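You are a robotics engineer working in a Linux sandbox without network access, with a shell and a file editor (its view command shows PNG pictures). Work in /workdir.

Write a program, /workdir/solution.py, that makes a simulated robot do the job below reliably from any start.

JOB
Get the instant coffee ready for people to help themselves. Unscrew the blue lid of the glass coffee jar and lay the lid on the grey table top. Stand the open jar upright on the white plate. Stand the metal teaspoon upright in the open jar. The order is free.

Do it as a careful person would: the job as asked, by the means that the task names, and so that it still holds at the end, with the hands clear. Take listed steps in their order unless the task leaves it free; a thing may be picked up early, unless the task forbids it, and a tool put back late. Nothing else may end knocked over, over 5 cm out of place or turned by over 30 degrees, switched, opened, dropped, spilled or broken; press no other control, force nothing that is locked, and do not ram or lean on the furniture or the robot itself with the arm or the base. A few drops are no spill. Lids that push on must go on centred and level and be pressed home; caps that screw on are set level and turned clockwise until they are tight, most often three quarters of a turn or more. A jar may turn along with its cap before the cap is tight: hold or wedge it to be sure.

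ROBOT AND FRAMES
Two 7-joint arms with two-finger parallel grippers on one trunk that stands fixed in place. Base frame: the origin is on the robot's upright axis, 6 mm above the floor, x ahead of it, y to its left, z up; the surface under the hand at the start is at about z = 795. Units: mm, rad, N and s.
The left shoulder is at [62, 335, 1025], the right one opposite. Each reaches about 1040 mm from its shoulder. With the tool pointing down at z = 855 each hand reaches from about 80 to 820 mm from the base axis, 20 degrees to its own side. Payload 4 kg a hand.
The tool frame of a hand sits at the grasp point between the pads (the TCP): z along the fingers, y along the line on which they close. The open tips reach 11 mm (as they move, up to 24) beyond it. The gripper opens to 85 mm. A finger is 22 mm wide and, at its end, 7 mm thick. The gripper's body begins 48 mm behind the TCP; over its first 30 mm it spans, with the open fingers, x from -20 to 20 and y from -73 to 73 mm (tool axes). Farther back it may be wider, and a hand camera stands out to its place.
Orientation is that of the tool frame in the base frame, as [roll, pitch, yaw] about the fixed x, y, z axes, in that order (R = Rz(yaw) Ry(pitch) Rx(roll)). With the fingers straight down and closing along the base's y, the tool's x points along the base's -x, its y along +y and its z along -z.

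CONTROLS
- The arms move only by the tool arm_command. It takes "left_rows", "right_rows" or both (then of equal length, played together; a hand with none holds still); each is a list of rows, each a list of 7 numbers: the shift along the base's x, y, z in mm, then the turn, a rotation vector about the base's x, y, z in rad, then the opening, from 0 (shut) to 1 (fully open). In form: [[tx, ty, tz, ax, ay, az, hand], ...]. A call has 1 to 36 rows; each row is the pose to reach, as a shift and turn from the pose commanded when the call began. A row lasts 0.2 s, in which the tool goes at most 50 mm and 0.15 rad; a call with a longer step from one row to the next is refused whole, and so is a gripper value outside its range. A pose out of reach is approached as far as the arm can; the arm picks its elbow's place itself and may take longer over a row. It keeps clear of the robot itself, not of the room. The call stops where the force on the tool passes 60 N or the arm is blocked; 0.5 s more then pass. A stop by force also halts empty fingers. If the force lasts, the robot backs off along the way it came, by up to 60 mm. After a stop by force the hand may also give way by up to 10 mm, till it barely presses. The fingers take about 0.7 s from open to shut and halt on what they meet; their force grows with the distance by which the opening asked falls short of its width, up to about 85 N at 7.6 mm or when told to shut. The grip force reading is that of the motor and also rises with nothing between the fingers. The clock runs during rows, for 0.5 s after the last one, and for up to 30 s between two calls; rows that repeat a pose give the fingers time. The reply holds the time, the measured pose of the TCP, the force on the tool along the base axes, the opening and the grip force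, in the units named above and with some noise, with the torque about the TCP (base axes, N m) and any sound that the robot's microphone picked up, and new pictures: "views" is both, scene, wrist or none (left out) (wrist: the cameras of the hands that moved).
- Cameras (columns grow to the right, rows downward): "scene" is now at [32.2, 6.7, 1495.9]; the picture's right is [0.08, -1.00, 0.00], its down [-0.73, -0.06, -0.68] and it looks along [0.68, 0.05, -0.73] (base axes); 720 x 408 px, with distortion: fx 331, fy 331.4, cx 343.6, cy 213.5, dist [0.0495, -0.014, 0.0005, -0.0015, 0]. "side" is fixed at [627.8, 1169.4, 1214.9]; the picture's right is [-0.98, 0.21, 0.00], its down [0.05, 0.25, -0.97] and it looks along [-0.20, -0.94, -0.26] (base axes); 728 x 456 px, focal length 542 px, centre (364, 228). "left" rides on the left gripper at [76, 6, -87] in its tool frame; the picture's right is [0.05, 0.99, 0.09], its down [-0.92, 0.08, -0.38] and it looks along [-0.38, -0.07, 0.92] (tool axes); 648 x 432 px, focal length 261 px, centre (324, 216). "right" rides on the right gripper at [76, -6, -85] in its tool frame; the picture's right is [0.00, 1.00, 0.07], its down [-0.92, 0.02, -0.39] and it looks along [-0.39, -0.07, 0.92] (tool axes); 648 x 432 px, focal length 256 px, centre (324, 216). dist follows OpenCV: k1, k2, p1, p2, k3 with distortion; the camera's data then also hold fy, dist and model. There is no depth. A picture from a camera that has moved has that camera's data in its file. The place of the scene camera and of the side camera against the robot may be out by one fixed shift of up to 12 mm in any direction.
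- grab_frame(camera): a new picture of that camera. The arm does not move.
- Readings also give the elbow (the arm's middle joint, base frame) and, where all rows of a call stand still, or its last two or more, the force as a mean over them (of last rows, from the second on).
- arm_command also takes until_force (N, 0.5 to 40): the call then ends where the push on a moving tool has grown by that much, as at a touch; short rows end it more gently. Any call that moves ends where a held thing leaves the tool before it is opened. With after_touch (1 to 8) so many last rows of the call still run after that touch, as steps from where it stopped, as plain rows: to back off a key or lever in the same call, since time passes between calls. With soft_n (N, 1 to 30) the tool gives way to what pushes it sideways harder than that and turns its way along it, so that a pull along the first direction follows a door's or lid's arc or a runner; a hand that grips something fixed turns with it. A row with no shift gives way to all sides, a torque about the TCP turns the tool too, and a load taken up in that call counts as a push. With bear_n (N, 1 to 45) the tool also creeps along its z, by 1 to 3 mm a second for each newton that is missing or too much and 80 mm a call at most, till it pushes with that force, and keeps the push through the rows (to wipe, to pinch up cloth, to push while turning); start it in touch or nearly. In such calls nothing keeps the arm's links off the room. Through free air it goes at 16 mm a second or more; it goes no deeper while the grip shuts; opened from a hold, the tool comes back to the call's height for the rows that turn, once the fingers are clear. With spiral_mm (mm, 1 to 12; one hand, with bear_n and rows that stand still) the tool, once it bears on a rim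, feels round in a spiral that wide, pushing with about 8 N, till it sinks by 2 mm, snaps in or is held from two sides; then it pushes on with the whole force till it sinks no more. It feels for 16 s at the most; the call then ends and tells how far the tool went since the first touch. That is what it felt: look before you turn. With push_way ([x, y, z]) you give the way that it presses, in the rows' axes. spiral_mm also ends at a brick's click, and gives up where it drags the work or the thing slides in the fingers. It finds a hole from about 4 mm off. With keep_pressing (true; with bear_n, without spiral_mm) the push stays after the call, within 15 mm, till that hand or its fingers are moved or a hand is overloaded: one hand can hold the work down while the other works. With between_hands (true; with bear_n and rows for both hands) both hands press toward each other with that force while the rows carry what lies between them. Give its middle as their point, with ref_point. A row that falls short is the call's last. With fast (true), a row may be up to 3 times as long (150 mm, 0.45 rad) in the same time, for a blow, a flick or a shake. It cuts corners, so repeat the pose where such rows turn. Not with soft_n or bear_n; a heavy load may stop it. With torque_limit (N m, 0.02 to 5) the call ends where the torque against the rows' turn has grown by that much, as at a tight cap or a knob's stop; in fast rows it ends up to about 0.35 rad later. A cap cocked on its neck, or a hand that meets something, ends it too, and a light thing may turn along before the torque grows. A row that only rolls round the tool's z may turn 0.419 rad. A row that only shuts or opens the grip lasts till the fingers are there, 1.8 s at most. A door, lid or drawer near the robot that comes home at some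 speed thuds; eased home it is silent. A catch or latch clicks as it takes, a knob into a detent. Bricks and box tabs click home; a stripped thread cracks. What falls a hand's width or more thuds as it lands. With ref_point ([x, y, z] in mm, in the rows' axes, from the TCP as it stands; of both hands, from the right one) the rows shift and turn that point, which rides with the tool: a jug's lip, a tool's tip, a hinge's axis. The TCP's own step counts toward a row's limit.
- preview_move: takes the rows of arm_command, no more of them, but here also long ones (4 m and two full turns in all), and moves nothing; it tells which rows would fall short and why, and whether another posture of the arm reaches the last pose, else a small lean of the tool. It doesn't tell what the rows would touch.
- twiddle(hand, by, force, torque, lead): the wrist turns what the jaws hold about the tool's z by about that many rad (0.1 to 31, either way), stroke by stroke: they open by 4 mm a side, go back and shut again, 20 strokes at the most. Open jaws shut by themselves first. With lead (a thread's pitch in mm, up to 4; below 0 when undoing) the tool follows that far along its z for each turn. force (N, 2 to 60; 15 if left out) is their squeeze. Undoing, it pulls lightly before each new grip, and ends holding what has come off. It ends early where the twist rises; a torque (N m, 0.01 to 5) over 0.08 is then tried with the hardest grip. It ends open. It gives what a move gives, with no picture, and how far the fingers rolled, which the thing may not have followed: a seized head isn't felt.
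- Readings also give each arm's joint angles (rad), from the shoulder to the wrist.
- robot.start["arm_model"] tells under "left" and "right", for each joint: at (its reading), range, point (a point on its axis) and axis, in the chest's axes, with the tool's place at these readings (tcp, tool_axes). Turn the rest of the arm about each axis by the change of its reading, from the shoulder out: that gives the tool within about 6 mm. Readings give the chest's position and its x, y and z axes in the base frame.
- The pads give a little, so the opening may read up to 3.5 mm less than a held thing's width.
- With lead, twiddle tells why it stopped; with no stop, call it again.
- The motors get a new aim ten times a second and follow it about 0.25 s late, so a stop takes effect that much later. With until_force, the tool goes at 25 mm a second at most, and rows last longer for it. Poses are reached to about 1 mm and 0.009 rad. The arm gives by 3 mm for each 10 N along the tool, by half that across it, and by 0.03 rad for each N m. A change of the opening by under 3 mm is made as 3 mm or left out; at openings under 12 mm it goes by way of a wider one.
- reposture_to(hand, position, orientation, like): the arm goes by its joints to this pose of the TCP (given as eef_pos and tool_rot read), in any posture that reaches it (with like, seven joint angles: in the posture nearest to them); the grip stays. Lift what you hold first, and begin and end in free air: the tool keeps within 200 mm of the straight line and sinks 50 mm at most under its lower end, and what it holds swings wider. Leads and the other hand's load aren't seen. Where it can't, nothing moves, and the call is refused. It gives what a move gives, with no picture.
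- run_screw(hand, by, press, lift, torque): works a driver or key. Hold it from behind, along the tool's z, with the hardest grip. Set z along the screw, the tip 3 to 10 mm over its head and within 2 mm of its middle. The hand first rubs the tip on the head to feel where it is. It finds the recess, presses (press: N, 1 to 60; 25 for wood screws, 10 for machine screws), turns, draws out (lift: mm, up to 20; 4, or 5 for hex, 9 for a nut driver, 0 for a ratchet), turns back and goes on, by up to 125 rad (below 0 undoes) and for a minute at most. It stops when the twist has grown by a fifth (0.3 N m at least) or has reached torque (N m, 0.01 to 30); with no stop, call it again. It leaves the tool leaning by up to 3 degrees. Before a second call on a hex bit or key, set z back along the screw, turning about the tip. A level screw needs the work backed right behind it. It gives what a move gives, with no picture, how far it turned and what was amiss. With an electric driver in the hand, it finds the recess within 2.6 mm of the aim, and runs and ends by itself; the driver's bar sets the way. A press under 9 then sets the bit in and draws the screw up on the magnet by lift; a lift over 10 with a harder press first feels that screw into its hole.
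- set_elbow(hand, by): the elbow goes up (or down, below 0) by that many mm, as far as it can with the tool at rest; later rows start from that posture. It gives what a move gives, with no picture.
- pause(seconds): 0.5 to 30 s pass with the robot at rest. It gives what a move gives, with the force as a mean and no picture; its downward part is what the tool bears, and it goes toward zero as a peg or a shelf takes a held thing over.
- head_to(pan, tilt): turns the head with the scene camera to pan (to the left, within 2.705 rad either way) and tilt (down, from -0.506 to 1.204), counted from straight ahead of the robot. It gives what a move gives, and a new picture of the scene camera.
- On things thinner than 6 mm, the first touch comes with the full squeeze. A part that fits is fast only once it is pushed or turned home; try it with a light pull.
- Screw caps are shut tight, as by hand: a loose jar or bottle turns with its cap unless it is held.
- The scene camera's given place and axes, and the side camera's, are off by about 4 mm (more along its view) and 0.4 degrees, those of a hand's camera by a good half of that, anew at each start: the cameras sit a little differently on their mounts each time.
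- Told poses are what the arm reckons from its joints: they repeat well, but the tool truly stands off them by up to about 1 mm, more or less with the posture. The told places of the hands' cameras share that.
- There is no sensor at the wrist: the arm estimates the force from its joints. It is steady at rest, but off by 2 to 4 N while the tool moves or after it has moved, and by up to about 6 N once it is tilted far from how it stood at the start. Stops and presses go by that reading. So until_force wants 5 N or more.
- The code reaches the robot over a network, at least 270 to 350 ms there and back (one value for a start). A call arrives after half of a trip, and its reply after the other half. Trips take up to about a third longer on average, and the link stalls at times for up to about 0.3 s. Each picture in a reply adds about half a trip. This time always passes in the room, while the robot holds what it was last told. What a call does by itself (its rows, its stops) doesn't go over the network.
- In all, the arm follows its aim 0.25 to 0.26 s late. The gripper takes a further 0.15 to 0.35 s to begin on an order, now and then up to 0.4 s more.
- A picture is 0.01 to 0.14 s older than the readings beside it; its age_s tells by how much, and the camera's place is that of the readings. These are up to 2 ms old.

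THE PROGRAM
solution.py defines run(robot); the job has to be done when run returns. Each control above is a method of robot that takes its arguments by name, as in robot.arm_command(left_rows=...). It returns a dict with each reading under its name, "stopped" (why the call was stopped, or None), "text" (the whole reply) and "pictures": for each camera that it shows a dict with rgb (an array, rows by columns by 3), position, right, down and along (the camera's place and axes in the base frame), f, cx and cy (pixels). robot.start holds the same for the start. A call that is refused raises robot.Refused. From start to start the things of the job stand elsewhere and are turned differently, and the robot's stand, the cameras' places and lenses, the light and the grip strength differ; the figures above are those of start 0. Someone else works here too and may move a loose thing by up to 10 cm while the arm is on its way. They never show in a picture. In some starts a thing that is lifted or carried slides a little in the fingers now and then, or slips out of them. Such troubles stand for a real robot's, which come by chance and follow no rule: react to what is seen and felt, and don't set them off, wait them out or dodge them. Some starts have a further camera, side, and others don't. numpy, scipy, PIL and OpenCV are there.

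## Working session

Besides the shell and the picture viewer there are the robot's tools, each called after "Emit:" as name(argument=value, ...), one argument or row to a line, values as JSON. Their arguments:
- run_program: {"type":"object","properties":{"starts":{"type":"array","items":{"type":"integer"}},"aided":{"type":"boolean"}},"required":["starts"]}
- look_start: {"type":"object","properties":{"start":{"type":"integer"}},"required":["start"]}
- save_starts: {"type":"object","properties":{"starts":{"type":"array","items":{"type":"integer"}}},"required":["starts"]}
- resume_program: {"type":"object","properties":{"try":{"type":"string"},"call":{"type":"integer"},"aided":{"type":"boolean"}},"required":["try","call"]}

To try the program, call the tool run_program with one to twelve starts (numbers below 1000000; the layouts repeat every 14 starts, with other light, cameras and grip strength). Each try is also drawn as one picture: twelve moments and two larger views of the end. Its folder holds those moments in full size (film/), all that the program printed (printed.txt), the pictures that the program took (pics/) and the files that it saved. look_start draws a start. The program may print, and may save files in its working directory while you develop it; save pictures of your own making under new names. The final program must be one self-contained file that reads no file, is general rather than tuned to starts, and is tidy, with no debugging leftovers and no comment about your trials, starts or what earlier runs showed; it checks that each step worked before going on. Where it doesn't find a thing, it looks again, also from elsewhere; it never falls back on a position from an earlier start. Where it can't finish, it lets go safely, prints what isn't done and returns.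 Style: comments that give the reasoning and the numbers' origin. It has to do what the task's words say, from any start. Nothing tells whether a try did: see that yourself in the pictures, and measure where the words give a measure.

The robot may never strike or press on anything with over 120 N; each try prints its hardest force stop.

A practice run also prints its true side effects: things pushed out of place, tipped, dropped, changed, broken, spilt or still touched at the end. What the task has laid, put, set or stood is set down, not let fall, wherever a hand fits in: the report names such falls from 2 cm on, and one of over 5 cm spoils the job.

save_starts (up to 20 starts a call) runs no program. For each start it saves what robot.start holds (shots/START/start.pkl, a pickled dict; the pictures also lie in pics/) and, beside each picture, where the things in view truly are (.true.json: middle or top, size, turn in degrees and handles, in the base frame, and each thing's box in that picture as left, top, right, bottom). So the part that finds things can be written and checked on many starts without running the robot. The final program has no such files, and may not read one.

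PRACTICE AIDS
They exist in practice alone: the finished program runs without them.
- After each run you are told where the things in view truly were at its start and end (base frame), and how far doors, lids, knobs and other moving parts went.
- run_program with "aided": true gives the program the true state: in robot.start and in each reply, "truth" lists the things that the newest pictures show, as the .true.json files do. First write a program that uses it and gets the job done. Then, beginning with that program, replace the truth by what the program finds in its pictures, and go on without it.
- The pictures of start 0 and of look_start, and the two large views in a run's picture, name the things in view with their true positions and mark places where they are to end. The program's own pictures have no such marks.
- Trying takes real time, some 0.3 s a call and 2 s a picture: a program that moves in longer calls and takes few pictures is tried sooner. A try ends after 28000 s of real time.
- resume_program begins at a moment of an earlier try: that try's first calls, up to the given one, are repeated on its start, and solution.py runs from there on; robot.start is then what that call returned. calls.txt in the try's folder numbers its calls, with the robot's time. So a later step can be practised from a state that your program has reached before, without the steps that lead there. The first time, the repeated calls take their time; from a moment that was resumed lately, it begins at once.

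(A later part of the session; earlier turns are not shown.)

```bash
cd /workdir && sed -n 1,340p src/p4_job.py
```

```text
# ---------------------------------------------------------------------------------------------
# What is known of the table
# ---------------------------------------------------------------------------------------------

# Where the hands survey from, as (x, |y|, forward tilt), 400 mm over the top: near, far and wide.
# Each place on the table then shows in about three pictures. The last is also where they rest.
STANDS = ((400, 200, 0.14), (620, 170, 0.43), (480, 440, 0.3))
# Offsets (x, |y|) of the stands for looking again, when something was not found.
ELSEWHERE = ((0, 0), (-30, 110), (25, -30), (-50, 60))


def stand_pose(hand, stand, offset=(0, 0)):
    x, y, tilt = stand
    position = (x + offset[0], SIDE[hand] * (y + offset[1]), TABLE_GUESS + 400)
    return make_pose(position, (np.sin(tilt), 0, -np.cos(tilt)), heading(0))


def from_line(points, start, end):
    """Distance, as seen from above, of points from the stretch between two places."""
    way = (end - start)[:2]
    share = np.clip((points - start)[..., :2] @ way / max(way @ way, 1), 0, 1)
    return apart(points, start[:2] + share[..., None] * way)


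class Scene:
    """Feet of the round things, poses of mug and spoon (None if not found), and maps over AREA."""

    def __init__(self, rig):
        self.rig = rig
        self.table = self.plate = self.jar = self.lid = self.mug = self.spoon = None
        self.inside = None  # distance inside the table's outline
        self.room = None  # radius of bare top round each cell
        self.ever_room = 0.0  # the same, at its largest so far: it tells what the lid now covers
        self.not_bare = []  # places that looked bare but did not feel so
        self.not_spoon = []  # places that looked like the spoon only from afar
        self.misses = 0
        self.spoon_in_jar = False

    def survey(self, spoon_wanted):
        rig, shots = self.rig, []
        for stand in STANDS:
            for hand in SIDE:
                rig.travel(hand, stand_pose(hand, stand, ELSEWHERE[self.misses % len(ELSEWHERE)]))
            shots += [(hand, rig.shoot(hand)) for hand in SIDE]
        if self.table is None:
            for hand in SIDE:
                rig.camera_error[hand] = camera_error([(shot[0], shot[2]) for name, shot in shots if name == hand])
        views = [rig.look(hand, shot) for hand, shot in shots]
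        # The head's camera is too far out to measure by, but its angle helps to rule things out.
        self.read(views, rig.look("scene"), spoon_wanted)
        if any(thing is None for thing in [self.plate, self.jar, self.lid] + [self.spoon] * spoon_wanted):
            self.misses += 1
        self.publish()

    def read(self, views, head_view, spoon_wanted):
        if self.table is None:
            self.table = table_height(views, TABLE_GUESS)
            self.inside = find_table_top(flat_edges(views, self.table), STANDS[-1][0] * heading(0))
        where, all_views = self.inside > -15, views + [head_view]

        self.plate = find_plate(views, where, self.table)
        self.jar = find_jar(all_views, where, self.table)
        if self.jar_on_plate():
            self.jar = find_jar(views, around(self.jar), self.table + PLATE_FLOOR)
        self.mug = find_mug(all_views, where, self.table)
        at_jar = np.zeros_like(where) if self.jar is None else apart(AREA, self.jar) < 1.5 * JAR_RADIUS
        lids = (find_lid(views, cells, self.table + height) for cells, height in
                ((at_jar, LID_SEAT), (where & ~at_jar, 0), (where & ~at_jar, PLATE_HEIGHT)))
        self.lid = next((lid for lid in lids if lid is not None), None)

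        tall = [SHAPES[name] + foot for name, foot in (("jar", self.jar), ("lid", self.lid)) if foot is not None]
        tall += [] if self.mug is None else [placed(self.mug, SHAPES["mug"])]
        for view in views:
            view.hide(tall)
        self.room = plain_room(flat_edges(views, self.table), self.inside > 0)
        if self.plate is not None:
            self.room = np.minimum(self.room, apart(AREA, self.plate) - PLATE_RADIUS)
        self.ever_room = np.maximum(self.ever_room, self.room)

        spoons = find_spoons(views, self.inside > 0, self.table) if spoon_wanted else []
        self.spoon = next((pose for pose, score in spoons if score > 0.1 and
                           all(apart(pose[:3, 3], place) > 25 for place in self.not_spoon)), None)

    def publish(self):
        """Tell the rig what stands in its way. The mug gets 8 mm extra, since it is never seen closely."""
        obstacles = [("table", self.table * UP, np.inf, 0), ("trunk and head", np.zeros(3), 130, np.inf),
                     ("plate", self.plate, PLATE_RADIUS, PLATE_HEIGHT),
                     ("jar", self.jar, JAR_RADIUS, LID_SEAT + LID_HEIGHT),
                     ("lid", None if self.jar_shut() else self.lid, LID_RADIUS, LID_HEIGHT)]
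        if self.mug is not None:
            handle = placed(self.mug, (MUG_RADIUS + MUG_HANDLE / 2, 0, 0))
            obstacles += [("mug", self.mug[:3, 3], MUG_RADIUS + 8, MUG_HEIGHT),
                          ("mug", handle, MUG_HANDLE / 2 + 8, MUG_HEIGHT - 10)]
        self.rig.obstacles = [one for one in obstacles if one[1] is not None and not self.rig.holder(one[0])]

    def jar_shut(self):
        return self.jar is not None and self.lid is not None and apart(self.lid, self.jar) < JAR_RADIUS

    def jar_on_plate(self, within=PLATE_RADIUS):
        return self.jar is not None and self.plate is not None and apart(self.jar, self.plate) < within

    def lid_on_table(self):
        return (self.lid is not None and self.lid[2] < self.table + 12 and
                self.ever_room[apart(AREA, self.lid) < 4].max(initial=0) > LID_RADIUS - 5)

    def from_spoon(self, points):
        if self.spoon is None:
            return np.inf
        return from_line(points, *placed(self.spoon, [(-SPOON_LENGTH / 2, 0, 0), (SPOON_LENGTH / 2, 0, 0)]))


# ---------------------------------------------------------------------------------------------
# The lid
# ---------------------------------------------------------------------------------------------

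def lid_grips(rig, hand, lid):
    """Top grips on the lid, those with the camera outward first. The tips end 7 mm over its edge."""
    outward = bearing(rig.outward(hand, lid))
    return [make_pose(lid + (7 + tip_reach(2 * LID_RADIUS)) * UP, -UP, heading(outward + yaw))
            for yaw in sorted(np.arange(-2, 2.1, 0.4), key=abs)]


def lid_reach(rig, hand, lid, opening):
    """A pose over a lid on the table and one that grips it, or None. Leant by 0.2 rad at most, the
    lid's middle has 6 mm to settle."""
    for grip in lid_grips(rig, hand, lid):
        grip = rig.leaning(hand, grip, 0.2, lid)
        poses = [rig.above(hand, grip, 60), grip]
        postures = rig.feasible(hand, poses, opening, 8, ("table", "lid"))
        if postures and rig.arm_gap(hand, postures, opening) > 35:
            return poses
    return None


def lid_spot_costs(rig, scene, hand, jar):
    """Over AREA: how bad a place each cell is for the lid, while the jar stands at the given foot."""
    room = np.minimum(scene.room, apart(AREA, jar) - 2 * JAR_RADIUS)
    reach = apart(AREA, rig.arms[hand].shoulder)
    off_way = from_line(AREA, jar, scene.plate)
    costs = (10 * np.maximum(0, LID_RADIUS + 20 - room)  # well clear of sheets and the table's edge
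             + 2 * np.maximum(0, reach - 700)  # beyond that the hand has to lean
             + 4 * np.maximum(0, 100 - scene.from_spoon(AREA))  # fingers need room beside the spoon
             + np.maximum(0, 90 - off_way)  # the jar should not pass over it
             + 0.5 * from_line(AREA, scene.jar, scene.plate))  # far off, a blank pad can pass for table
    return np.where((room > LID_RADIUS + 2) & (reach < 775), costs, np.inf)


def lay_lid(rig, scene):
    hand = rig.holder("lid")
    costs = lid_spot_costs(rig, scene, hand, scene.jar)
    for _ in range(60):
        for place in scene.not_bare:
            costs[apart(AREA, place) < 150] = np.inf
        if not np.isfinite(costs.min()):
            break
        spot = AREA.reshape(-1, 3)[np.argmin(costs)] + scene.table * UP
        costs[apart(AREA, spot) < 15] = np.inf
        poses = lid_reach(rig, hand, spot, FULL_OPENING)
        if poses is None:
            continue
        rig.travel(hand, poses[0])
        rig.move(hand, [rig.above(hand, poses[1], 45)])
        touched = rig.move(hand, [poses[1], shift(-10 * UP) @ poses[1]], 2.0, TOUCH_FORCE)
        if touched and rig.tool(hand)[2, 3] < poses[1][2, 3] + 18:  # a slide in the fingers may explain 18
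            rig.release(hand)
            scene.lid = spot
            scene.publish()
            rig.move(hand, poses[:1])
            return
        scene.not_bare.append(spot)
        rig.move(hand, poses[:1])
    raise Setback("no bare table top for the lid is within reach")


def move_lid(rig, scene):
    """Lay the lid on bare table top, from the hand or from where it has come to lie."""
    if not rig.holder("lid"):
        hand = min(SIDE, key=lambda hand: apart(scene.lid, rig.arms[hand].shoulder))

        def plan():
            return lid_reach(rig, hand, scene.lid, FULL_OPENING)

        def see(view):
            return find_lid([view], around(scene.lid), scene.lid[2])

        poses = close_in(rig, scene, hand, "lid", plan, see)
        if rig.move(hand, poses, 5.0, TOUCH_FORCE):
            raise Setback("the fingers met something beside the lid")
        rig.take(hand, "lid", shift(scene.lid))
        scene.publish()
        rig.move(hand, poses[:1])
    lay_lid(rig, scene)


def unscrew(rig, scene, hand):
    """Take the lid off the jar, which stands on its foot in the other hand's grip."""
    def plan():
        for grip in lid_grips(rig, hand, scene.lid):
            poses = [rig.above(hand, grip, 70), rig.above(hand, grip, 30), rig.leaning(hand, grip, 0.03)]
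            if rig.feasible(hand, poses, FULL_OPENING, 8):
                return poses
        return None

    def see(view):
        return find_lid([view], apart(AREA, scene.lid) < 30, scene.lid[2])

    poses = close_in(rig, scene, hand, "lid", plan, see)
    rig.move(hand, poses[1:2])
    if rig.move(hand, poses[2:], 5.0, TOUCH_FORCE):
        raise Setback("the fingers met the lid's top")
    for _ in range(3):
        # The thread takes about one turn. The torque lets a tight lid be tried with the hardest grip.
        rig.call("twiddle", hand=hand, by=-9, force=40, torque=3, lead=-3)
        seat = rig.tool(hand)
        rig.take(hand, "lid", shift(scene.lid + seat[:3, 3] - poses[2][:3, 3]))
        # A lid that is still on its thread holds the hand back within a few mm.
        if not rig.move(hand, [rig.above(hand, seat, 20)], 3.0, 2 * TOUCH_FORCE):
            rig.move(hand, [rig.above(hand, seat, 60)])
            if not rig.holder("lid"):
                raise Setback("the lid has slipped out")
            scene.lid = None
            return
        rig.move(hand, [seat])
        rig.release(hand, 2 * LID_RADIUS + 9)
    raise Setback("the lid does not come off")


def close_in(rig, scene, hand, name, plan, see):
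    """Go to the first of the planned poses and look at the thing from there, until it is where the
    plan took it to be. Gives the poses planned for where it was seen last."""
    settled = False
    for _ in range(5):
        poses = plan()
        if poses is None:
            raise Setback(f"the {hand} hand cannot get at the {name}")
        if settled:
            return poses
        rig.travel(hand, poses[0])
        seen = see(rig.look(hand))
        if seen is None:
            raise Setback(f"the {name} is not where it was")
        settled = np.linalg.norm(seen - getattr(scene, name)) < 12
        setattr(scene, name, seen)
        note("close_in", name, scene)
        scene.publish()
    raise Setback(f"the {name} does not stay in its place")


# ---------------------------------------------------------------------------------------------
# The jar
# ---------------------------------------------------------------------------------------------

# Pitched down by 10 degrees, the hand's plug stays 24 mm over the table, above the plate's rim,
# and its camera stays out of the circle of the fingers that turn the lid.
SIDE_PITCH = np.radians(10)
CARRY_HEIGHT = 38  # clears the plate's rim and the pad of paper, with a margin for sliding


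def side_grip(foot, azimuth):
    way = heading(azimuth) * np.cos(SIDE_PITCH) - UP * np.sin(SIDE_PITCH)
    return make_pose(foot + WAIST_HEIGHT * UP - 4 * way, way, UP)


def backed(pose, distance):
    return pose @ shift((0, 0, -distance))


def carry_path(rig, hand, angles, grip, start, goal):
    """Poses that carry the jar upright from one foot to another, the last with it set down, and the
    arm's posture there; or None. The jar turns about its own axis as suits the arm, and there is
    room to draw the hand back."""
    for lift in (CARRY_HEIGHT * UP, (CARRY_HEIGHT + MUG_HEIGHT) * UP):
        if rig.gap(SHAPES["jar"] + np.linspace(start, goal, 30)[:, None] + lift, ("jar",)) < 8:
            continue
        paths = []
        for spin in np.arange(-2.4, 2.5, 0.15):
            end = shift(goal) @ turn(spin * UP)
            jars = [shift(start + lift)] + between(shift(start + lift), shift(lift) @ end, 8) + [end]
            path = [jar @ shift(-start) @ grip for jar in jars]
            paths.append(path + [backed(path[-1], 90)])
        for path in sorted(paths, key=lambda path: rig.strain(hand, path, angles)):
            postures = rig.feasible(hand, path, FULL_OPENING, 6, ("table", "jar"), angles)
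            if postures:
                return path[:-1], postures[-2]
    return None


def opening_places(rig, scene):
    """Pairs of a holding hand and a foot where the other hand can unscrew from straight above,
    the best first: with little carrying, above all of the open jar, and a good spot for the lid."""
    plate, options = scene.plate + PLATE_FLOOR * UP, []
    cells = AREA[::10, ::10] + scene.table * UP
    cells = cells[(scene.inside[::10, ::10] > 70) & (scene.from_spoon(cells) > JAR_RADIUS + 35)]
    for top in SIDE:
        def suits(foot):
            grip = lid_grips(rig, top, foot + LID_SEAT * UP)[0]
            spare = shift(20 * UP + 15 * rig.outward(top, foot)) @ grip
            return rig.feasible(top, [grip, spare], FULL_OPENING, 30, ("jar",))

        def carrying(foot):
            return sum(weight * leg + 200 * (leg > 0)
                       for weight, leg in ((1, apart(foot, scene.jar)), (2, apart(foot, plate))))

        free = (foot for foot in sorted(cells[apart(cells, rig.arms[top].shoulder) < 690], key=carrying)
                if rig.gap(SHAPES["jar"] + foot, ("table", "jar")) > 30 and suits(foot))
        for foot in [foot for foot in (scene.jar, plate) if suits(foot)] + list(itertools.islice(free, 0, 60, 15)):
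            cost = carrying(foot) + min(2000, lid_spot_costs(rig, scene, top, foot).min())
            options.append((cost, OTHER[top], foot))
    return [option[1:] for option in sorted(options, key=lambda option: option[0])]


def plan_jar(rig, scene):
    """The holding hand, the side from which it comes and the feet at which it sets the jar down."""
    plate = scene.plate + PLATE_FLOOR * UP
    places = opening_places(rig, scene) if scene.jar_shut() else [
        (hand, plate) for hand in sorted(SIDE, key=lambda hand: apart(plate, rig.arms[hand].shoulder))]
    for hand, place in places:
        stops = [place] * bool(apart(place, scene.jar)) + [plate] * bool(apart(place, plate))
        ahead = bearing(rig.outward(hand, scene.jar))

        def awkwardness(swing):  # an arm that comes round from its own side leaves the other one more room
            return rig.strain(hand, jar_approach(scene.jar, ahead + swing)) + 0.1 * (swing * SIDE[hand] > 0)

        for azimuth in ahead + np.array(sorted(np.arange(-2, 2, 0.1), key=awkwardness)):
            path = jar_approach(scene.jar, azimuth)
            postures = rig.feasible(hand, path, FULL_OPENING, 6, ("table", "jar"))
            leg = postures and (path, postures[-1])
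            for start, goal in zip([scene.jar] + stops, stops):
                leg = leg and carry_path(rig, hand, leg[1], leg[0][-1], start, goal)
            if leg:
                return hand, azimuth, place
    raise Setback("no hand can take the jar to the plate")


def jar_approach(foot, azimuth):
    """From 130 mm the whole jar and its surroundings are in view; at 65 mm the tips are about to pass it."""
    return [backed(side_grip(foot, azimuth), distance) for distance in (130, 65, 0)]
```

```bash
cd /workdir && sed -n 340,670p src/p4_job.py
```

```text
def take_jar(rig, scene, hand, azimuth):
    planned, shut = scene.jar, scene.jar_shut()
    rig.travel(hand, jar_approach(planned, azimuth)[0])
    for stage in (1, 2):
        seen = find_jar([rig.look(hand)], around(planned), planned[2])
        if seen is None or apart(seen, planned) > 12:
            raise Setback("the jar is not where it was")
        scene.jar = seen
        note("close_in", "jar", scene)
        if rig.move(hand, [jar_approach(seen, azimuth)[i] for i in (stage - 1, stage)], 10.0, TOUCH_FORCE):
            raise Setback("the hand met something on its way round the jar")
    rig.take(hand, "jar", shift(scene.jar))
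    scene.publish()
    if shut:
        scene.lid = np.append(scene.jar[:2], scene.lid[2])


def watch_plate(rig, scene, hand):
    """Find the plate anew with the free hand's camera, from where it stands or else from elsewhere."""
    home = bearing(rig.arms[hand].shoulder - scene.plate)
    poses = [None]
    for slope, distance, aside in itertools.product((1.2, 0.95, 0.75, 0.6), (350, 450), (0.5, 1, 0)):
        back = heading(home - SIDE[hand] * aside) * np.cos(slope) + UP * np.sin(slope)
        poses.append(make_pose(scene.plate + distance * back, -back, UP))
    views = (pose for pose in poses if pose is None or rig.feasible(hand, [pose], FULL_OPENING, 70, ())
             and rig.arm_gap(hand, [rig.arms[hand].solve(pose)]) > 80)
    for pose in itertools.islice(views, 4):
        if pose is not None:
            rig.travel(hand, pose)
        seen = find_plate([rig.look(hand)], around(scene.plate), scene.table)
        if seen is not None:
            scene.plate = seen
            note("close_in", "plate", scene)
            scene.publish()
            return
    raise Setback("the plate is not where it was")


def carry_jar(rig, scene, hand, goal):
    """Carry the jar to over a foot."""
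    below = rig.held(hand)[:3, 3].copy()
    drop, below[2] = below[2] - scene.jar[2], scene.jar[2]
    leg = carry_path(rig, hand, rig.angles(hand), shift(-drop * UP) @ rig.tool(hand), below, goal)
    if leg is None:
        raise Setback("the jar cannot be carried on in this grip")
    rig.move(hand, leg[0][:1], 12.0)
    rig.move(hand, leg[0][1:-1], 20.0)  # at 100 mm/s a jar that slips out stays on its foot


def set_jar_down(rig, scene, hand, level):
    foot = rig.held(hand)[:3, 3]
    if not rig.holder("jar") or not rig.feel(hand, (level - 12 - foot[2]) * UP):
        raise Setback("the jar has found nothing to stand on")
    foot = np.append(foot[:2], level)
    if scene.jar_shut():
        scene.lid = scene.lid + foot - scene.jar
    scene.jar = foot
    rig.loads[hand] = ("jar", np.linalg.inv(rig.tool(hand)) @ shift(foot))  # it may have slid in the grip


def jar_to_plate(rig, scene, hand):
    """The plate may be moved while the jar is on its way, so it is looked at once the jar is over it."""
    other = OTHER[hand]
    for _ in range(4):
        rig.travel(other, stand_pose(other, STANDS[-1]))
        carry_jar(rig, scene, hand, scene.plate + PLATE_FLOOR * UP)
        watch_plate(rig, scene, other)
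        if apart(rig.held(hand)[:3, 3], scene.plate) < 10:
            set_jar_down(rig, scene, hand, scene.table + PLATE_FLOOR)
            return
    raise Setback("the plate does not stay in its place")


def serve_jar(rig, scene):
    """Open the jar if it is shut, and stand it on the plate."""
    hand, azimuth, place = plan_jar(rig, scene)
    note("plan_jar", hand, azimuth, place)
    on_plate, stays = apart(place, scene.plate) == 0, apart(place, scene.jar) == 0
    take_jar(rig, scene, hand, azimuth)
    if on_plate:
        jar_to_plate(rig, scene, hand)
    elif not stays:
        carry_jar(rig, scene, hand, place)
        set_jar_down(rig, scene, hand, scene.table)
    if scene.jar_shut():
        unscrew(rig, scene, OTHER[hand])
        lay_lid(rig, scene)
    if not on_plate:
        jar_to_plate(rig, scene, hand)
    rig.release(hand)
    scene.publish()
    rig.move(hand, [backed(rig.tool(hand), 90)], 15.0)


# ---------------------------------------------------------------------------------------------
# The spoon
# ---------------------------------------------------------------------------------------------

PINCH = 62 - SPOON_LENGTH / 2  # 62 mm from its end the handle arches high enough to pinch its edges
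PINCH_OPENING = 22
BITE = 26  # how much of the handle the second hand takes; this leaves 25 mm between the hands
BITE_OPENING = 40


def handle_grip(angle, facing):
    """In the spoon's frame: the grip on the handle's flat faces, fingers along it or at that angle."""
    tips = make_pose((BITE - SPOON_LENGTH / 2, 0, 3), heading(0), facing * heading(np.pi / 2))
    return backed(tips @ turn((0, angle, 0), (0, 0, -BITE / 2)), tip_reach(0))


def insertion(rig, hand, jar, spoon_in_tool):
    """Poses that lead the spoon from over the mouth down to 9 mm over the jar's floor; or None.

    Where the reach asks for it, the spoon leans about the mouth's middle, less and less as the
    bowl goes deeper: it has 20 mm to the wall. The last pose draws the open fingers out again.
    """
    mouth, poses = jar + JAR_HEIGHT * UP, []
    # Deeper than this, the links behind the fingers would meet the rim; sooner if they stand askew.
    bottom = JAR_HEIGHT - JAR_FLOOR - 9 - 25 * abs(spoon_in_tool[0, 0])
    for depth in (-30, 30, 70, 110, bottom - 20):
        middle = 7 if depth < 50 else 3  # over the spoon's underside: first of the bowl, then of the fingers
        tip = make_pose(placed(spoon_in_tool, (SPOON_LENGTH / 2, 0, middle)), spoon_in_tool[:3, 0], heading(0))
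        upright = make_pose(mouth - depth * UP, -UP, rig.outward(hand, mouth)) @ np.linalg.inv(tip)
        poses.append(rig.leaning(hand, upright, min(0.55, 20 / max(depth, 1)), mouth))
    if any(pose is None for pose in poses):
        return None
    along = poses[-1][:3, :3] @ spoon_in_tool[:3, 0]
    return poses + [shift(20 * along) @ poses[-1]]


def handover(rig, scene, giver, spoon_in_tool, angle):
    """Poses for the giving hand (offer, away) and the taking hand (ready, grip); or None.

    With the spoon slanting, bowl down, both hands can come from above and meet low over the table.
    """
    taker = OTHER[giver]
    for height, slope, swing, x, y in itertools.product((45, 130, 220), (0.8, 1.1, 0.5), (0, 0.5, -0.5),
                                                        (500, 420, 580), (0, 120, -120)):
        toward = heading(SIDE[taker] * np.pi / 2 + swing)
        along = -toward * np.cos(slope) - UP * np.sin(slope)
        middle = (x, y, scene.table + height + np.sin(slope) * SPOON_LENGTH / 2)
        spoon = make_pose(middle, UP * np.cos(slope) - toward * np.sin(slope), along)
        offer, grip = spoon @ np.linalg.inv(spoon_in_tool), spoon @ handle_grip(angle, SIDE[taker])
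        giving, taking = [offer, backed(offer, 100)], [backed(grip, 100), grip]
        if (rig.gap(placed(spoon, SHAPES["spoon"]), ("table",)) > 35 and
                rig.feasible(giver, giving, BITE_OPENING, 35) and rig.feasible(taker, taking, BITE_OPENING, 35)):
            return giving, taking
    return None


def grip_angle(rig, scene, hand):
    """The least angle between fingers and handle with which the hand reaches into the jar; or None."""
    return next((angle for angle in (0, 0.1, 0.2, 0.3, 0.4)
                 if insertion(rig, hand, scene.jar + 8 * rig.outward(hand, scene.jar),
                              np.linalg.inv(handle_grip(angle, SIDE[hand])))), None)


def pinches(rig, scene, hand):
    """Ways to pick the spoon up, as (lean, poses from above down), the most upright first."""
    angle = grip_angle(rig, scene, OTHER[hand])
    if angle is None:
        return
    spot = placed(scene.spoon, (PINCH, 0, 0))
    taker = cKDTree(placed(scene.spoon @ handle_grip(angle, -SIDE[hand]), np.vstack(hand_parts(BITE_OPENING))))
    outward = bearing(rig.outward(hand, spot))
    for lean in np.arange(0, 0.56, 0.05):
        grips = [turn(-lean * heading(outward + aside + np.pi / 2), spot)
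                 @ backed(make_pose(spot, -UP, facing * scene.spoon[:3, 0]), tip_reach(PINCH_OPENING))
                 for facing in (1, -1) for aside in np.arange(8 if lean else 1) * np.pi / 4]
        for grip in sorted(grips, key=lambda grip: rig.strain(hand, [grip])):
            body = placed(grip, np.vstack(hand_parts(PINCH_OPENING)))
            grip = shift((scene.table - body[:, 2].min()) * UP) @ grip  # a leaning hand lands on a corner
            poses = [rig.above(hand, grip, 90), shift(20 * UP) @ grip, grip]
            if (rig.feasible(hand, poses, PINCH_OPENING, 4) and rig.feasible(hand, poses[:1], FULL_OPENING, 15)
                    and taker.query(body)[0].min() > 14
                    and handover(rig, scene, hand, np.linalg.inv(grip) @ scene.spoon, angle)):
                yield lean + angle, poses


def pick_spoon(rig, scene):
    effort, hand = min((next(pinches(rig, scene, hand), (np.inf,))[0], hand) for hand in SIDE)
    if not np.isfinite(effort):
        raise Setback("no hand can get at the spoon")

    def plan():
        return next(pinches(rig, scene, hand), (None, None))[1]

    def see(view):
        for pose, score in find_spoons([view], around(scene.spoon[:3, 3]) & (scene.inside > 0), scene.table)[:1]:
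            if score > 0.2:
                return pose
        scene.not_spoon.append(scene.spoon[:3, 3])
        return None

    over, near, _ = close_in(rig, scene, hand, "spoon", plan, see)
    rig.grip(hand, PINCH_OPENING)
    rig.travel(hand, over)
    rig.move(hand, between(over, near, 4)[2:3], 25.0)
    if rig.move(hand, [near], 4.0, TOUCH_FORCE) or not rig.feel(hand, -32 * UP):
        raise Setback("the fingers did not find the table beside the spoon")
    rig.move(hand, [shift(2 * UP) @ rig.tool(hand)])  # by that much the arm gave at the touch
    rig.take(hand, "spoon", scene.spoon)
    rig.move(hand, [near, over], 20.0)


def pass_spoon(rig, scene, giver):
    taker = OTHER[giver]
    angle = grip_angle(rig, scene, taker)
    poses = None if angle is None else handover(rig, scene, giver, rig.loads[giver][1], angle)
    if poses is None:
        raise Setback("there is no room to pass the spoon on")
    (offer, away), (ready, grip) = poses
    rig.travel(giver, offer)
    rig.grip(taker, BITE_OPENING)
    rig.travel(taker, ready)
    rig.move(taker, [backed(grip, BITE + 15)], 25.0)
    if rig.move(taker, [grip], 5.0, TOUCH_FORCE):
        raise Setback("the fingers met the handle's end")
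    rig.take(taker, "spoon", rig.held(giver))
    rig.release(giver, BITE_OPENING)
    rig.move(giver, [away], 20.0)
    rig.travel(giver, stand_pose(giver, STANDS[-1]))


def stand_spoon(rig, scene, hand):
    def plan():
        return insertion(rig, hand, scene.jar, rig.loads[hand][1])

    def see(view):
        return find_jar([view], around(scene.jar), scene.jar[2])

    poses = close_in(rig, scene, hand, "jar", plan, see)
    rig.move(hand, poses[:1])
    touched = rig.move(hand, poses[1:], 4.0, 5)
    # A touch near the end is the jar's floor, which a spoon that has slid in the fingers meets early.
    if touched and rig.tool(hand)[2, 3] > poses[-1][2, 3] + 25 or not rig.holder("spoon"):
        rig.move(hand, [pose for pose in poses[::-1] if pose[2, 3] > rig.tool(hand)[2, 3]] + poses[:1], 10.0)
        raise Setback("the spoon did not go down into the jar")
    rig.release(hand, 10)  # wider than 16 mm, the fingers would press on the neck
    scene.spoon_in_jar = True
    rig.move(hand, [poses[-2], poses[-3], rig.above(hand, poses[-3], 40)], 8.0)


def serve_spoon(rig, scene):
    if not rig.holder("spoon"):
        pick_spoon(rig, scene)
    hand = rig.holder("spoon")
    if hand and rig.loads[hand][1][2, 0] < 0.7:  # it lies across the fingers, not along them
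        pass_spoon(rig, scene, hand)
    if not rig.holder("spoon"):
        raise Setback("the spoon has slipped out")
    stand_spoon(rig, scene, rig.holder("spoon"))


# ---------------------------------------------------------------------------------------------
# The job
# ---------------------------------------------------------------------------------------------

ROUNDS = 14
TRIES = 5  # for each step


def clear_hands(rig, scene):
    """From any state to the hands at rest. The jar is set down; a lid or spoon stays in hand."""
    hands = sorted(SIDE, key=lambda hand: -rig.tool(hand)[2, 3])  # the upper one first
    for hand in hands:
        if rig.holder("jar") == hand:
            set_jar_down(rig, scene, hand, scene.table)
            rig.release(hand)
        elif hand not in rig.loads and rig.asked[hand] == 0:
            rig.release(hand, FULL_OPENING if rig.width(hand) > 40 else rig.width(hand) + 10)
        if scene.table is not None:
            scene.publish()
        if min(rig.gap(np.vstack(rig.parts(hand))), rig.arm_gap(hand, [rig.angles(hand)])) < 30:
            way_out = (rig.leaning(hand, backed(rig.tool(hand), distance), 0.3) for distance in (80, 60, 40, 20))
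            rig.move(hand, [next((pose for pose in way_out if pose is not None), rig.tool(hand))], 15.0)
    for hand in hands:
        rig.travel(hand, stand_pose(hand, STANDS[-1]))
        if hand not in rig.loads and rig.width(hand) < FULL_OPENING - 1:
            rig.release(hand)


def missing_steps(rig, scene):
    """What is not done, each with its step, or with None where the step cannot be begun."""
    found = scene.jar is not None and scene.plate is not None
    jar_ready = scene.jar_on_plate(PLATE_WELL - JAR_PROFILE[0][0]) and not scene.jar_shut()
    lid_at_hand = found and not scene.jar_shut() and (scene.lid is not None or rig.holder("lid"))
    spoon_at_hand = jar_ready and (scene.spoon is not None or rig.holder("spoon")) and not rig.holder("lid")
    steps = (("the lid does not lie on the table top", scene.lid_on_table(), lid_at_hand and not rig.holder("spoon"), move_lid),
             ("the jar does not stand open on the plate", jar_ready, found, serve_jar),
             ("the spoon does not stand in the jar", scene.spoon_in_jar, spoon_at_hand, serve_spoon))
    return {text: step if possible else None for text, done, possible, step in steps if not done}


def put_down_loads(rig, scene):
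    """On giving up: lower whatever is still in hand until it touches, and let go there."""
    for hand in list(rig.loads):
        rest = rig.tool(hand)
        rig.move(hand, [shift((scene.table - rest[2, 3]) * UP) @ rest], 5.0, TOUCH_FORCE)
        rig.release(hand)
        rig.move(hand, [rest])


def run(robot):
    rig = Rig(robot)
    scene = Scene(rig)
    rig.call("head_to", pan=0.0, tilt=0.95)  # the whole table is then in the head's picture
    missing, tried = {"the table could not be surveyed": None}, []
    for round_number in range(ROUNDS):
        try:
            clear_hands(rig, scene)
            scene.survey(not scene.spoon_in_jar and not rig.holder("spoon"))
            note("survey", scene)
            missing = missing_steps(rig, scene)
            if not missing:
                print("Done: the lid lies on the table, and the jar stands on the plate with the spoon in it.")
                return
            steps = [step for step in missing.values() if step and tried.count(step) < TRIES]
            if steps and round_number < ROUNDS - 1:  # the last round only clears up and looks
                tried.append(steps[0])
                steps[0](rig, scene)
        except (Setback, robot.Refused) as setback:
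            print("Setback:", setback)
    try:
        put_down_loads(rig, scene)
    except (Setback, robot.Refused) as setback:
        print("Setback:", setback)
    print("Not done:", "; ".join(missing))
```

```bash
cd /workdir && cat dev/wrap.py dev/off.py dev/fake.py mk.sh; ls runs; ls runs/012_start0 | head; cat mont.py
```

```text
# ======================= development wrapper (not part of the final program) =======================
import pickle, time, traceback
np.set_printoptions(precision=1, suppress=True, linewidth=250, legacy='1.25')
_LOG = open('log.txt', 'w') if not globals().get('OFFLINE') else None
_TRUTH = {}
def _fmt(x):
    if isinstance(x, (float, np.floating)): return '%.2f' % x
    if isinstance(x, (list, tuple)): return '(' + ' '.join(map(_fmt, x)) + ')'
    return str(x)
def _err(scene, name):
    t = _TRUTH.get({'jar': 'coffee jar', 'plate': 'side plate', 'spoon': 'teaspoon'}.get(name, name)); v = getattr(scene, name)
    if v is None: return name + ' None'
    p = v[:3, 3] if v.ndim == 2 else v
    if not t: return f'{name} {p}' + (' yaw %.0f' % np.degrees(bearing(v[:, 0])) if v.ndim == 2 else '')
    return f"{name} {p} err {p - np.array(t['centre'][:2] + [t['foot_top_z'][0]])}" + (' dyaw %.0f' % np.degrees(wrap(bearing(v[:, 0]) - np.radians(t['yaw']))) if v.ndim == 2 else '')
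def note(*a):
    if a[0] == 'survey': a = ('SURVEY z', a[1].table, *[_err(a[1], n) + ';' for n in ('jar', 'lid', 'plate', 'spoon', 'mug')])
    if a[0] == 'close_in': a = ('CLOSE', _err(a[2], a[1]))
    print(' '.join(map(_fmt, a)), file=_LOG, flush=True)
class _Spy:
    def __init__(s, r): s.r = r; s.start = r.start; s.Refused = r.Refused; s.n = 0; s.rec = [('start', {}, s.pack(r.start))]; s.see(r.start)
    def pack(s, o):
        o = dict(o); o['pictures'] = {k: dict(v, rgb=cv2.imencode('.png', v['rgb'])[1].tobytes()) for k, v in (o.get('pictures') or {}).items()}; return o
    def see(s, o):
        for t in o.get('truth') or []:
            old = _TRUTH.get(t['name']); _TRUTH[t['name']] = t
            if 'centre' in t and old and (np.abs(np.subtract(t['centre'], old['centre'])).max() > 2 or abs(t.get('tilt', 0) - old.get('tilt', 0)) > 2): note('   TRUTH', t['name'], t['centre'], t.get('yaw'), t.get('tilt'))
    def __getattr__(s, name):
        def f(**k):
            s.n += 1
            try: o = getattr(s.r, name)(**k)
            except s.r.Refused as e:
                note(f'#{s.n}', name, 'REFUSED', str(e)[:200]); s.rec.append((name, k, str(e))); raise
            s.rec.append((name, k, s.pack(o)))
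            h = k.get('hand') or ('left' if 'left_rows' in k else 'right'); who = '/'.join(x.name for x in traceback.extract_stack()[-5:-1] if x.name not in ('call', 'run', '_real_run'))
            if 'time_s' in o:
                note(f'#{s.n} t{o["time_s"]:.0f}', who, h[0].upper(), np.array(o[h + '_eef_pos']), 'F', np.array(o[h + '_ft_force']), 'w', o[h + '_grip_width'], o[h + '_grasp_force'], 'q', np.array(o[h + '_joint angles']), 'STOP ' + o['stopped'][:150] if o['stopped'] else '', *[f'{x}={o[x]}' for x in o if 'sound' in x or 'hear' in x])
            else: note(f'#{s.n}', name, k)
            s.see(o)
            return o
        return f
_real_run = run
def run(robot):
    spy = _Spy(robot); t0 = time.time(); c0 = time.process_time()
    try: _real_run(spy)
    finally:
        pickle.dump(spy.rec, open('rec.pkl', 'wb')); print('calls', spy.n, 'real %.0f cpu %.0f' % (time.time() - t0, time.process_time() - c0))
import pickle,glob,time,sys,os
for f in sorted(glob.glob('/workdir/src/p[0-9]*.py')): exec(compile(open(f).read(),f,'exec'))
np.set_printoptions(precision=1,suppress=True,linewidth=200)
def survey_data(s,use=(0,1,2)):
    st=pickle.load(open(f'/workdir/shots/{s}/start.pkl','rb')); arms={h:Arm(st,h) for h in SIDE}
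    sh=[pickle.load(open(f,'rb')) for f in sorted(glob.glob(f'/workdir/runs/011_start{s}/shot*.pkl'))]
    th={t['name']:t for r in sh for t in r['truth']}
    P=[(400,340,1200,12),(520,140,1200,16),(640,340,1180,25)]; V=[]; err={}
    def tool(h,i): x,y,z,t=P[i]; t=np.radians(t); return make_pose((x,SIDE[h]*y,z),(np.sin(t),0,-np.cos(t)),np.array([1.,0,0]))
    def cam(c): return make_pose(c['position'],c['along'],np.array(c['right']))
    def real(h,c):
        T=shift(st[h+'_eef_pos']); T[:3,:3]=Rotation.from_euler('xyz',st[h+'_tool_rot']).as_matrix()
        return cam(c)@np.linalg.inv(cam(st['pictures'][h]))@T
    for j,h in enumerate(SIDE):
        err[h]=camera_error([(sh[2*i+j]['pictures'][h],real(h,sh[2*i+j]['pictures'][h])) for i in use])
    for i in use:
        scr=[p for h in SIDE for p in arms[h].parts(arms[h].solve(tool(h,i)),85)]
        for j,h in enumerate(SIDE):
            c=sh[2*i+j]['pictures'][h]; V.append(View(c,[p for k,p in enumerate(scr) if k not in(11*j+7,11*j+8)],tool(h,i)[:3,:3]@err[h]))
    return V,View(sh[6]['pictures']['scene'],scr),th,err
# kinematic dry run of the planner on true and random layouts
import sys,json
OFFLINE=True
exec(open('/workdir/dev/off.py').read())
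def note(*a):
    if a[0]=='plan_jar': W['log'].append(f"H={a[1][0]} az{a[2]:.1f} {'plate' if apart(a[3],W['plate'])<1 else 'stay' if apart(a[3],W['jar'])<1 else a[3][:2]}")
ST=pickle.load(open('/workdir/shots/0/start.pkl','rb')); W={}
class Fake:
    class Refused(Exception): pass
    def __init__(s):
        s.start=dict(ST); s.s=dict(ST); s.arms={h:Arm(ST,h) for h in SIDE}; s.n=0
        for a in s.arms.values(): a.low=a.low-.15; a.high=a.high+.15
    def put(s,h,T,q):
        s.s=dict(s.s); s.s[h+'_eef_pos']=T[:3,3].tolist(); s.s[h+'_tool_rot']=Rotation.from_matrix(T[:3,:3]).as_euler('xyz'); s.s[h+'_joint angles']=q; s.s['stopped']=None
    def reposture_to(s,hand,position,orientation,like):
        s.n+=1; s.put(hand,s.arms[hand].chain(np.array(like))[1],like); return s.s
    def head_to(s,**k): return s.s
    def twiddle(s,hand,**k): s.s=dict(s.s,stopped=None); return s.s
    def arm_command(s,until_force=None,**k):
        s.n+=1; h='left' if 'left_rows' in k else 'right'; rig=W['rig']; T0=rig.tool(h)
        for r in k[h+'_rows']:
            T=shift(r[:3])@turn(r[3:6],T0[:3,3])@T0; q=s.arms[h].solve(T,s.s[h+'_joint angles'])
            if q is None: W['log'].append('!rowreach:'+sys._getframe(3).f_code.co_name); q=s.s[h+'_joint angles']
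            elif np.abs(q-s.s[h+'_joint angles']).max()>.5: W['log'].append('!jump:'+sys._getframe(3).f_code.co_name)
            s.put(h,T,q)
            low=placed(T,np.vstack(hand_parts(round(rig.width(h))))); fl=W['z']
            if h in rig.loads:
                low=np.vstack([low,placed(T@rig.loads[h][1],SHAPES[rig.loads[h][0]])]); fl+=5*(apart(T[:3,3],W['plate'])<60)
            if until_force and low[:,2].min()<fl-1 and r[2]<0: s.s['stopped']='force'; break
        w=r[6]*85; f=sys._getframe(3)
        if w>0: s.s[h+'_grip_width']=w
        elif f.f_code.co_name=='take': s.s[h+'_grip_width']={'jar':75,'lid':65,'spoon':5}[f.f_locals['name']]
        return s.s
def rect(c,a,d,w): return np.minimum(d/2-np.abs((AREA-c)@heading(a)),w/2-np.abs((AREA-c)@heading(a+np.pi/2)))
def fake_survey(self,*a):
    W['rig']=self.rig
    if self.table is None:
        self.table=W['z']; self.jar=W['jar']; self.lid=W['jar']+141*UP; self.plate=W['plate']; self.mug=W['mug']; self.spoon=W['spoon']
        self.inside=rect(W['T'][:3,3],W['a'],560,1160)
    r=self.inside-4
    for p in W['papers']: r=np.minimum(r,-rect(p,W['a'],279,216)-8)
    for p,rad in((self.plate,125),(self.jar,65),(self.mug[:3,3],70)): r=np.minimum(r,apart(AREA,p)-rad)
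    self.room=np.minimum(r,self.from_spoon(AREA)-22); self.ever_room=np.maximum(self.ever_room,self.room); self.publish(); W['scene']=self
Scene.survey=fake_survey
Rig.look=lambda *a:None
_i=Rig.__init__
def init(self,r): _i(self,r); W['rig']=self
Rig.__init__=init
find_lid=lambda *a:W['scene'].lid
find_jar=lambda *a:W['scene'].jar
find_plate=lambda *a:W['scene'].plate
find_spoons=lambda *a:[(W['scene'].spoon,1)]
_pp=pass_spoon
def pass_spoon(rig,scene,g):
    W['log'].append('A=%s lean%.2f beta%s'%(g[0],np.arccos(min(1,-rig.loads[g][1][2,2])),grip_angle(rig,scene,OTHER[g]))); _pp(rig,scene,g)
def print(*a): W['log'].append(' '.join(map(str,a))[:60])
def layout(seed):
    g=np.random.default_rng(seed); u=g.uniform; z=u(788,808)
    while True:
        a=np.radians(u(-7,7))+np.pi*(g.random()<.25); T=shift((u(450,625),u(-125,100),z))@turn(a*UP)
        P=dict(jar=(u(60,240),u(-240,200)),plate=(u(150,207),u(30,380)),mug=(u(125,246),u(-510,-375)),spoon=(u(75,250),u(-330,0)))
        P={k:placed(T,(*v,0)) for k,v in P.items()}; S=shift(P['spoon'])@turn(u(0,7)*UP); e=placed(S,[(-70,0,0),(70,0,0)]); M=shift(P['mug'])@turn(u(0,7)*UP)
        if apart(P['jar'],P['plate'])>190 and apart(P['jar'],P['mug'])>160 and from_line(P['jar'],*e)>80 and from_line(P['plate'],*e)>115 and from_line(P['mug'],*e)>95 and max(apart(p,(0,0)) for k,p in P.items() if k!='mug')<880: break
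    W.clear(); W.update(P,z=z,T=T,a=a,spoon=S,mug=M,log=[],papers=[placed(T,p) for p in((-120,400,0),(-120,130,0),(u(-120,-20),u(-220,-130),0),(u(-140,-20),-450,0))])
if __name__=='__main__':
  for seed in eval(sys.argv[1]):
    layout(seed); t0=time.time(); f=Fake(); run(f); L=list(dict.fromkeys(W['log']))
    ok=not any(x.startswith(('Set','Not','!')) for x in L)
    if not ok or len(sys.argv)>2: sys.stdout.write(f"{seed} J{W['jar'][:2]} P{W['plate'][:2]} S{W['spoon'][:2,3]}@{np.degrees(bearing(W['spoon'][:,0])):.0f} M{W['mug'][:2,3]} n{f.n} {time.time()-t0:.0f}s "+' | '.join(x[:4] if x.startswith('Done') else x for x in L)+'\n'); sys.stdout.flush()
#!/bin/sh
cd /workdir; cat src/p[0-9]*.py dev/wrap.py > solution.py; python -m py_compile solution.py
002_start0
003_start0
004_start2
005_start2
006_start0
007_start0
008_start0
009_start0
010_start0
011_start0
011_start1
011_start10
011_start11
011_start2
011_start3
011_start4
011_start5
011_start6
011_start7
011_start8
011_start9
012_start0
012_start3
calls.txt
film
film.png
log.txt
pics
printed.txt
rec.pkl
solution.py
import sys
from PIL import Image, ImageDraw
# mont.py out cols scale files...
out,cols,sc=sys.argv[1],int(sys.argv[2]),float(sys.argv[3]); fs=sys.argv[4:]
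ims=[Image.open(f).convert('RGB') for f in fs]
w=int(max(i.width for i in ims)*sc); h=int(max(i.height for i in ims)*sc)
W=Image.new('RGB',(w*cols,h*((len(ims)+cols-1)//cols)))
for k,(i,f) in enumerate(zip(ims,fs)):
    i=i.resize((int(i.width*sc),int(i.height*sc)),Image.LANCZOS); ImageDraw.Draw(i).text((3,3),'/'.join(f.split('/')[-3:]),fill=(255,255,0),stroke_width=1,stroke_fill=(0,0,0))
    W.paste(i,(w*(k%cols),h*(k//cols)))
W.save(out)
```

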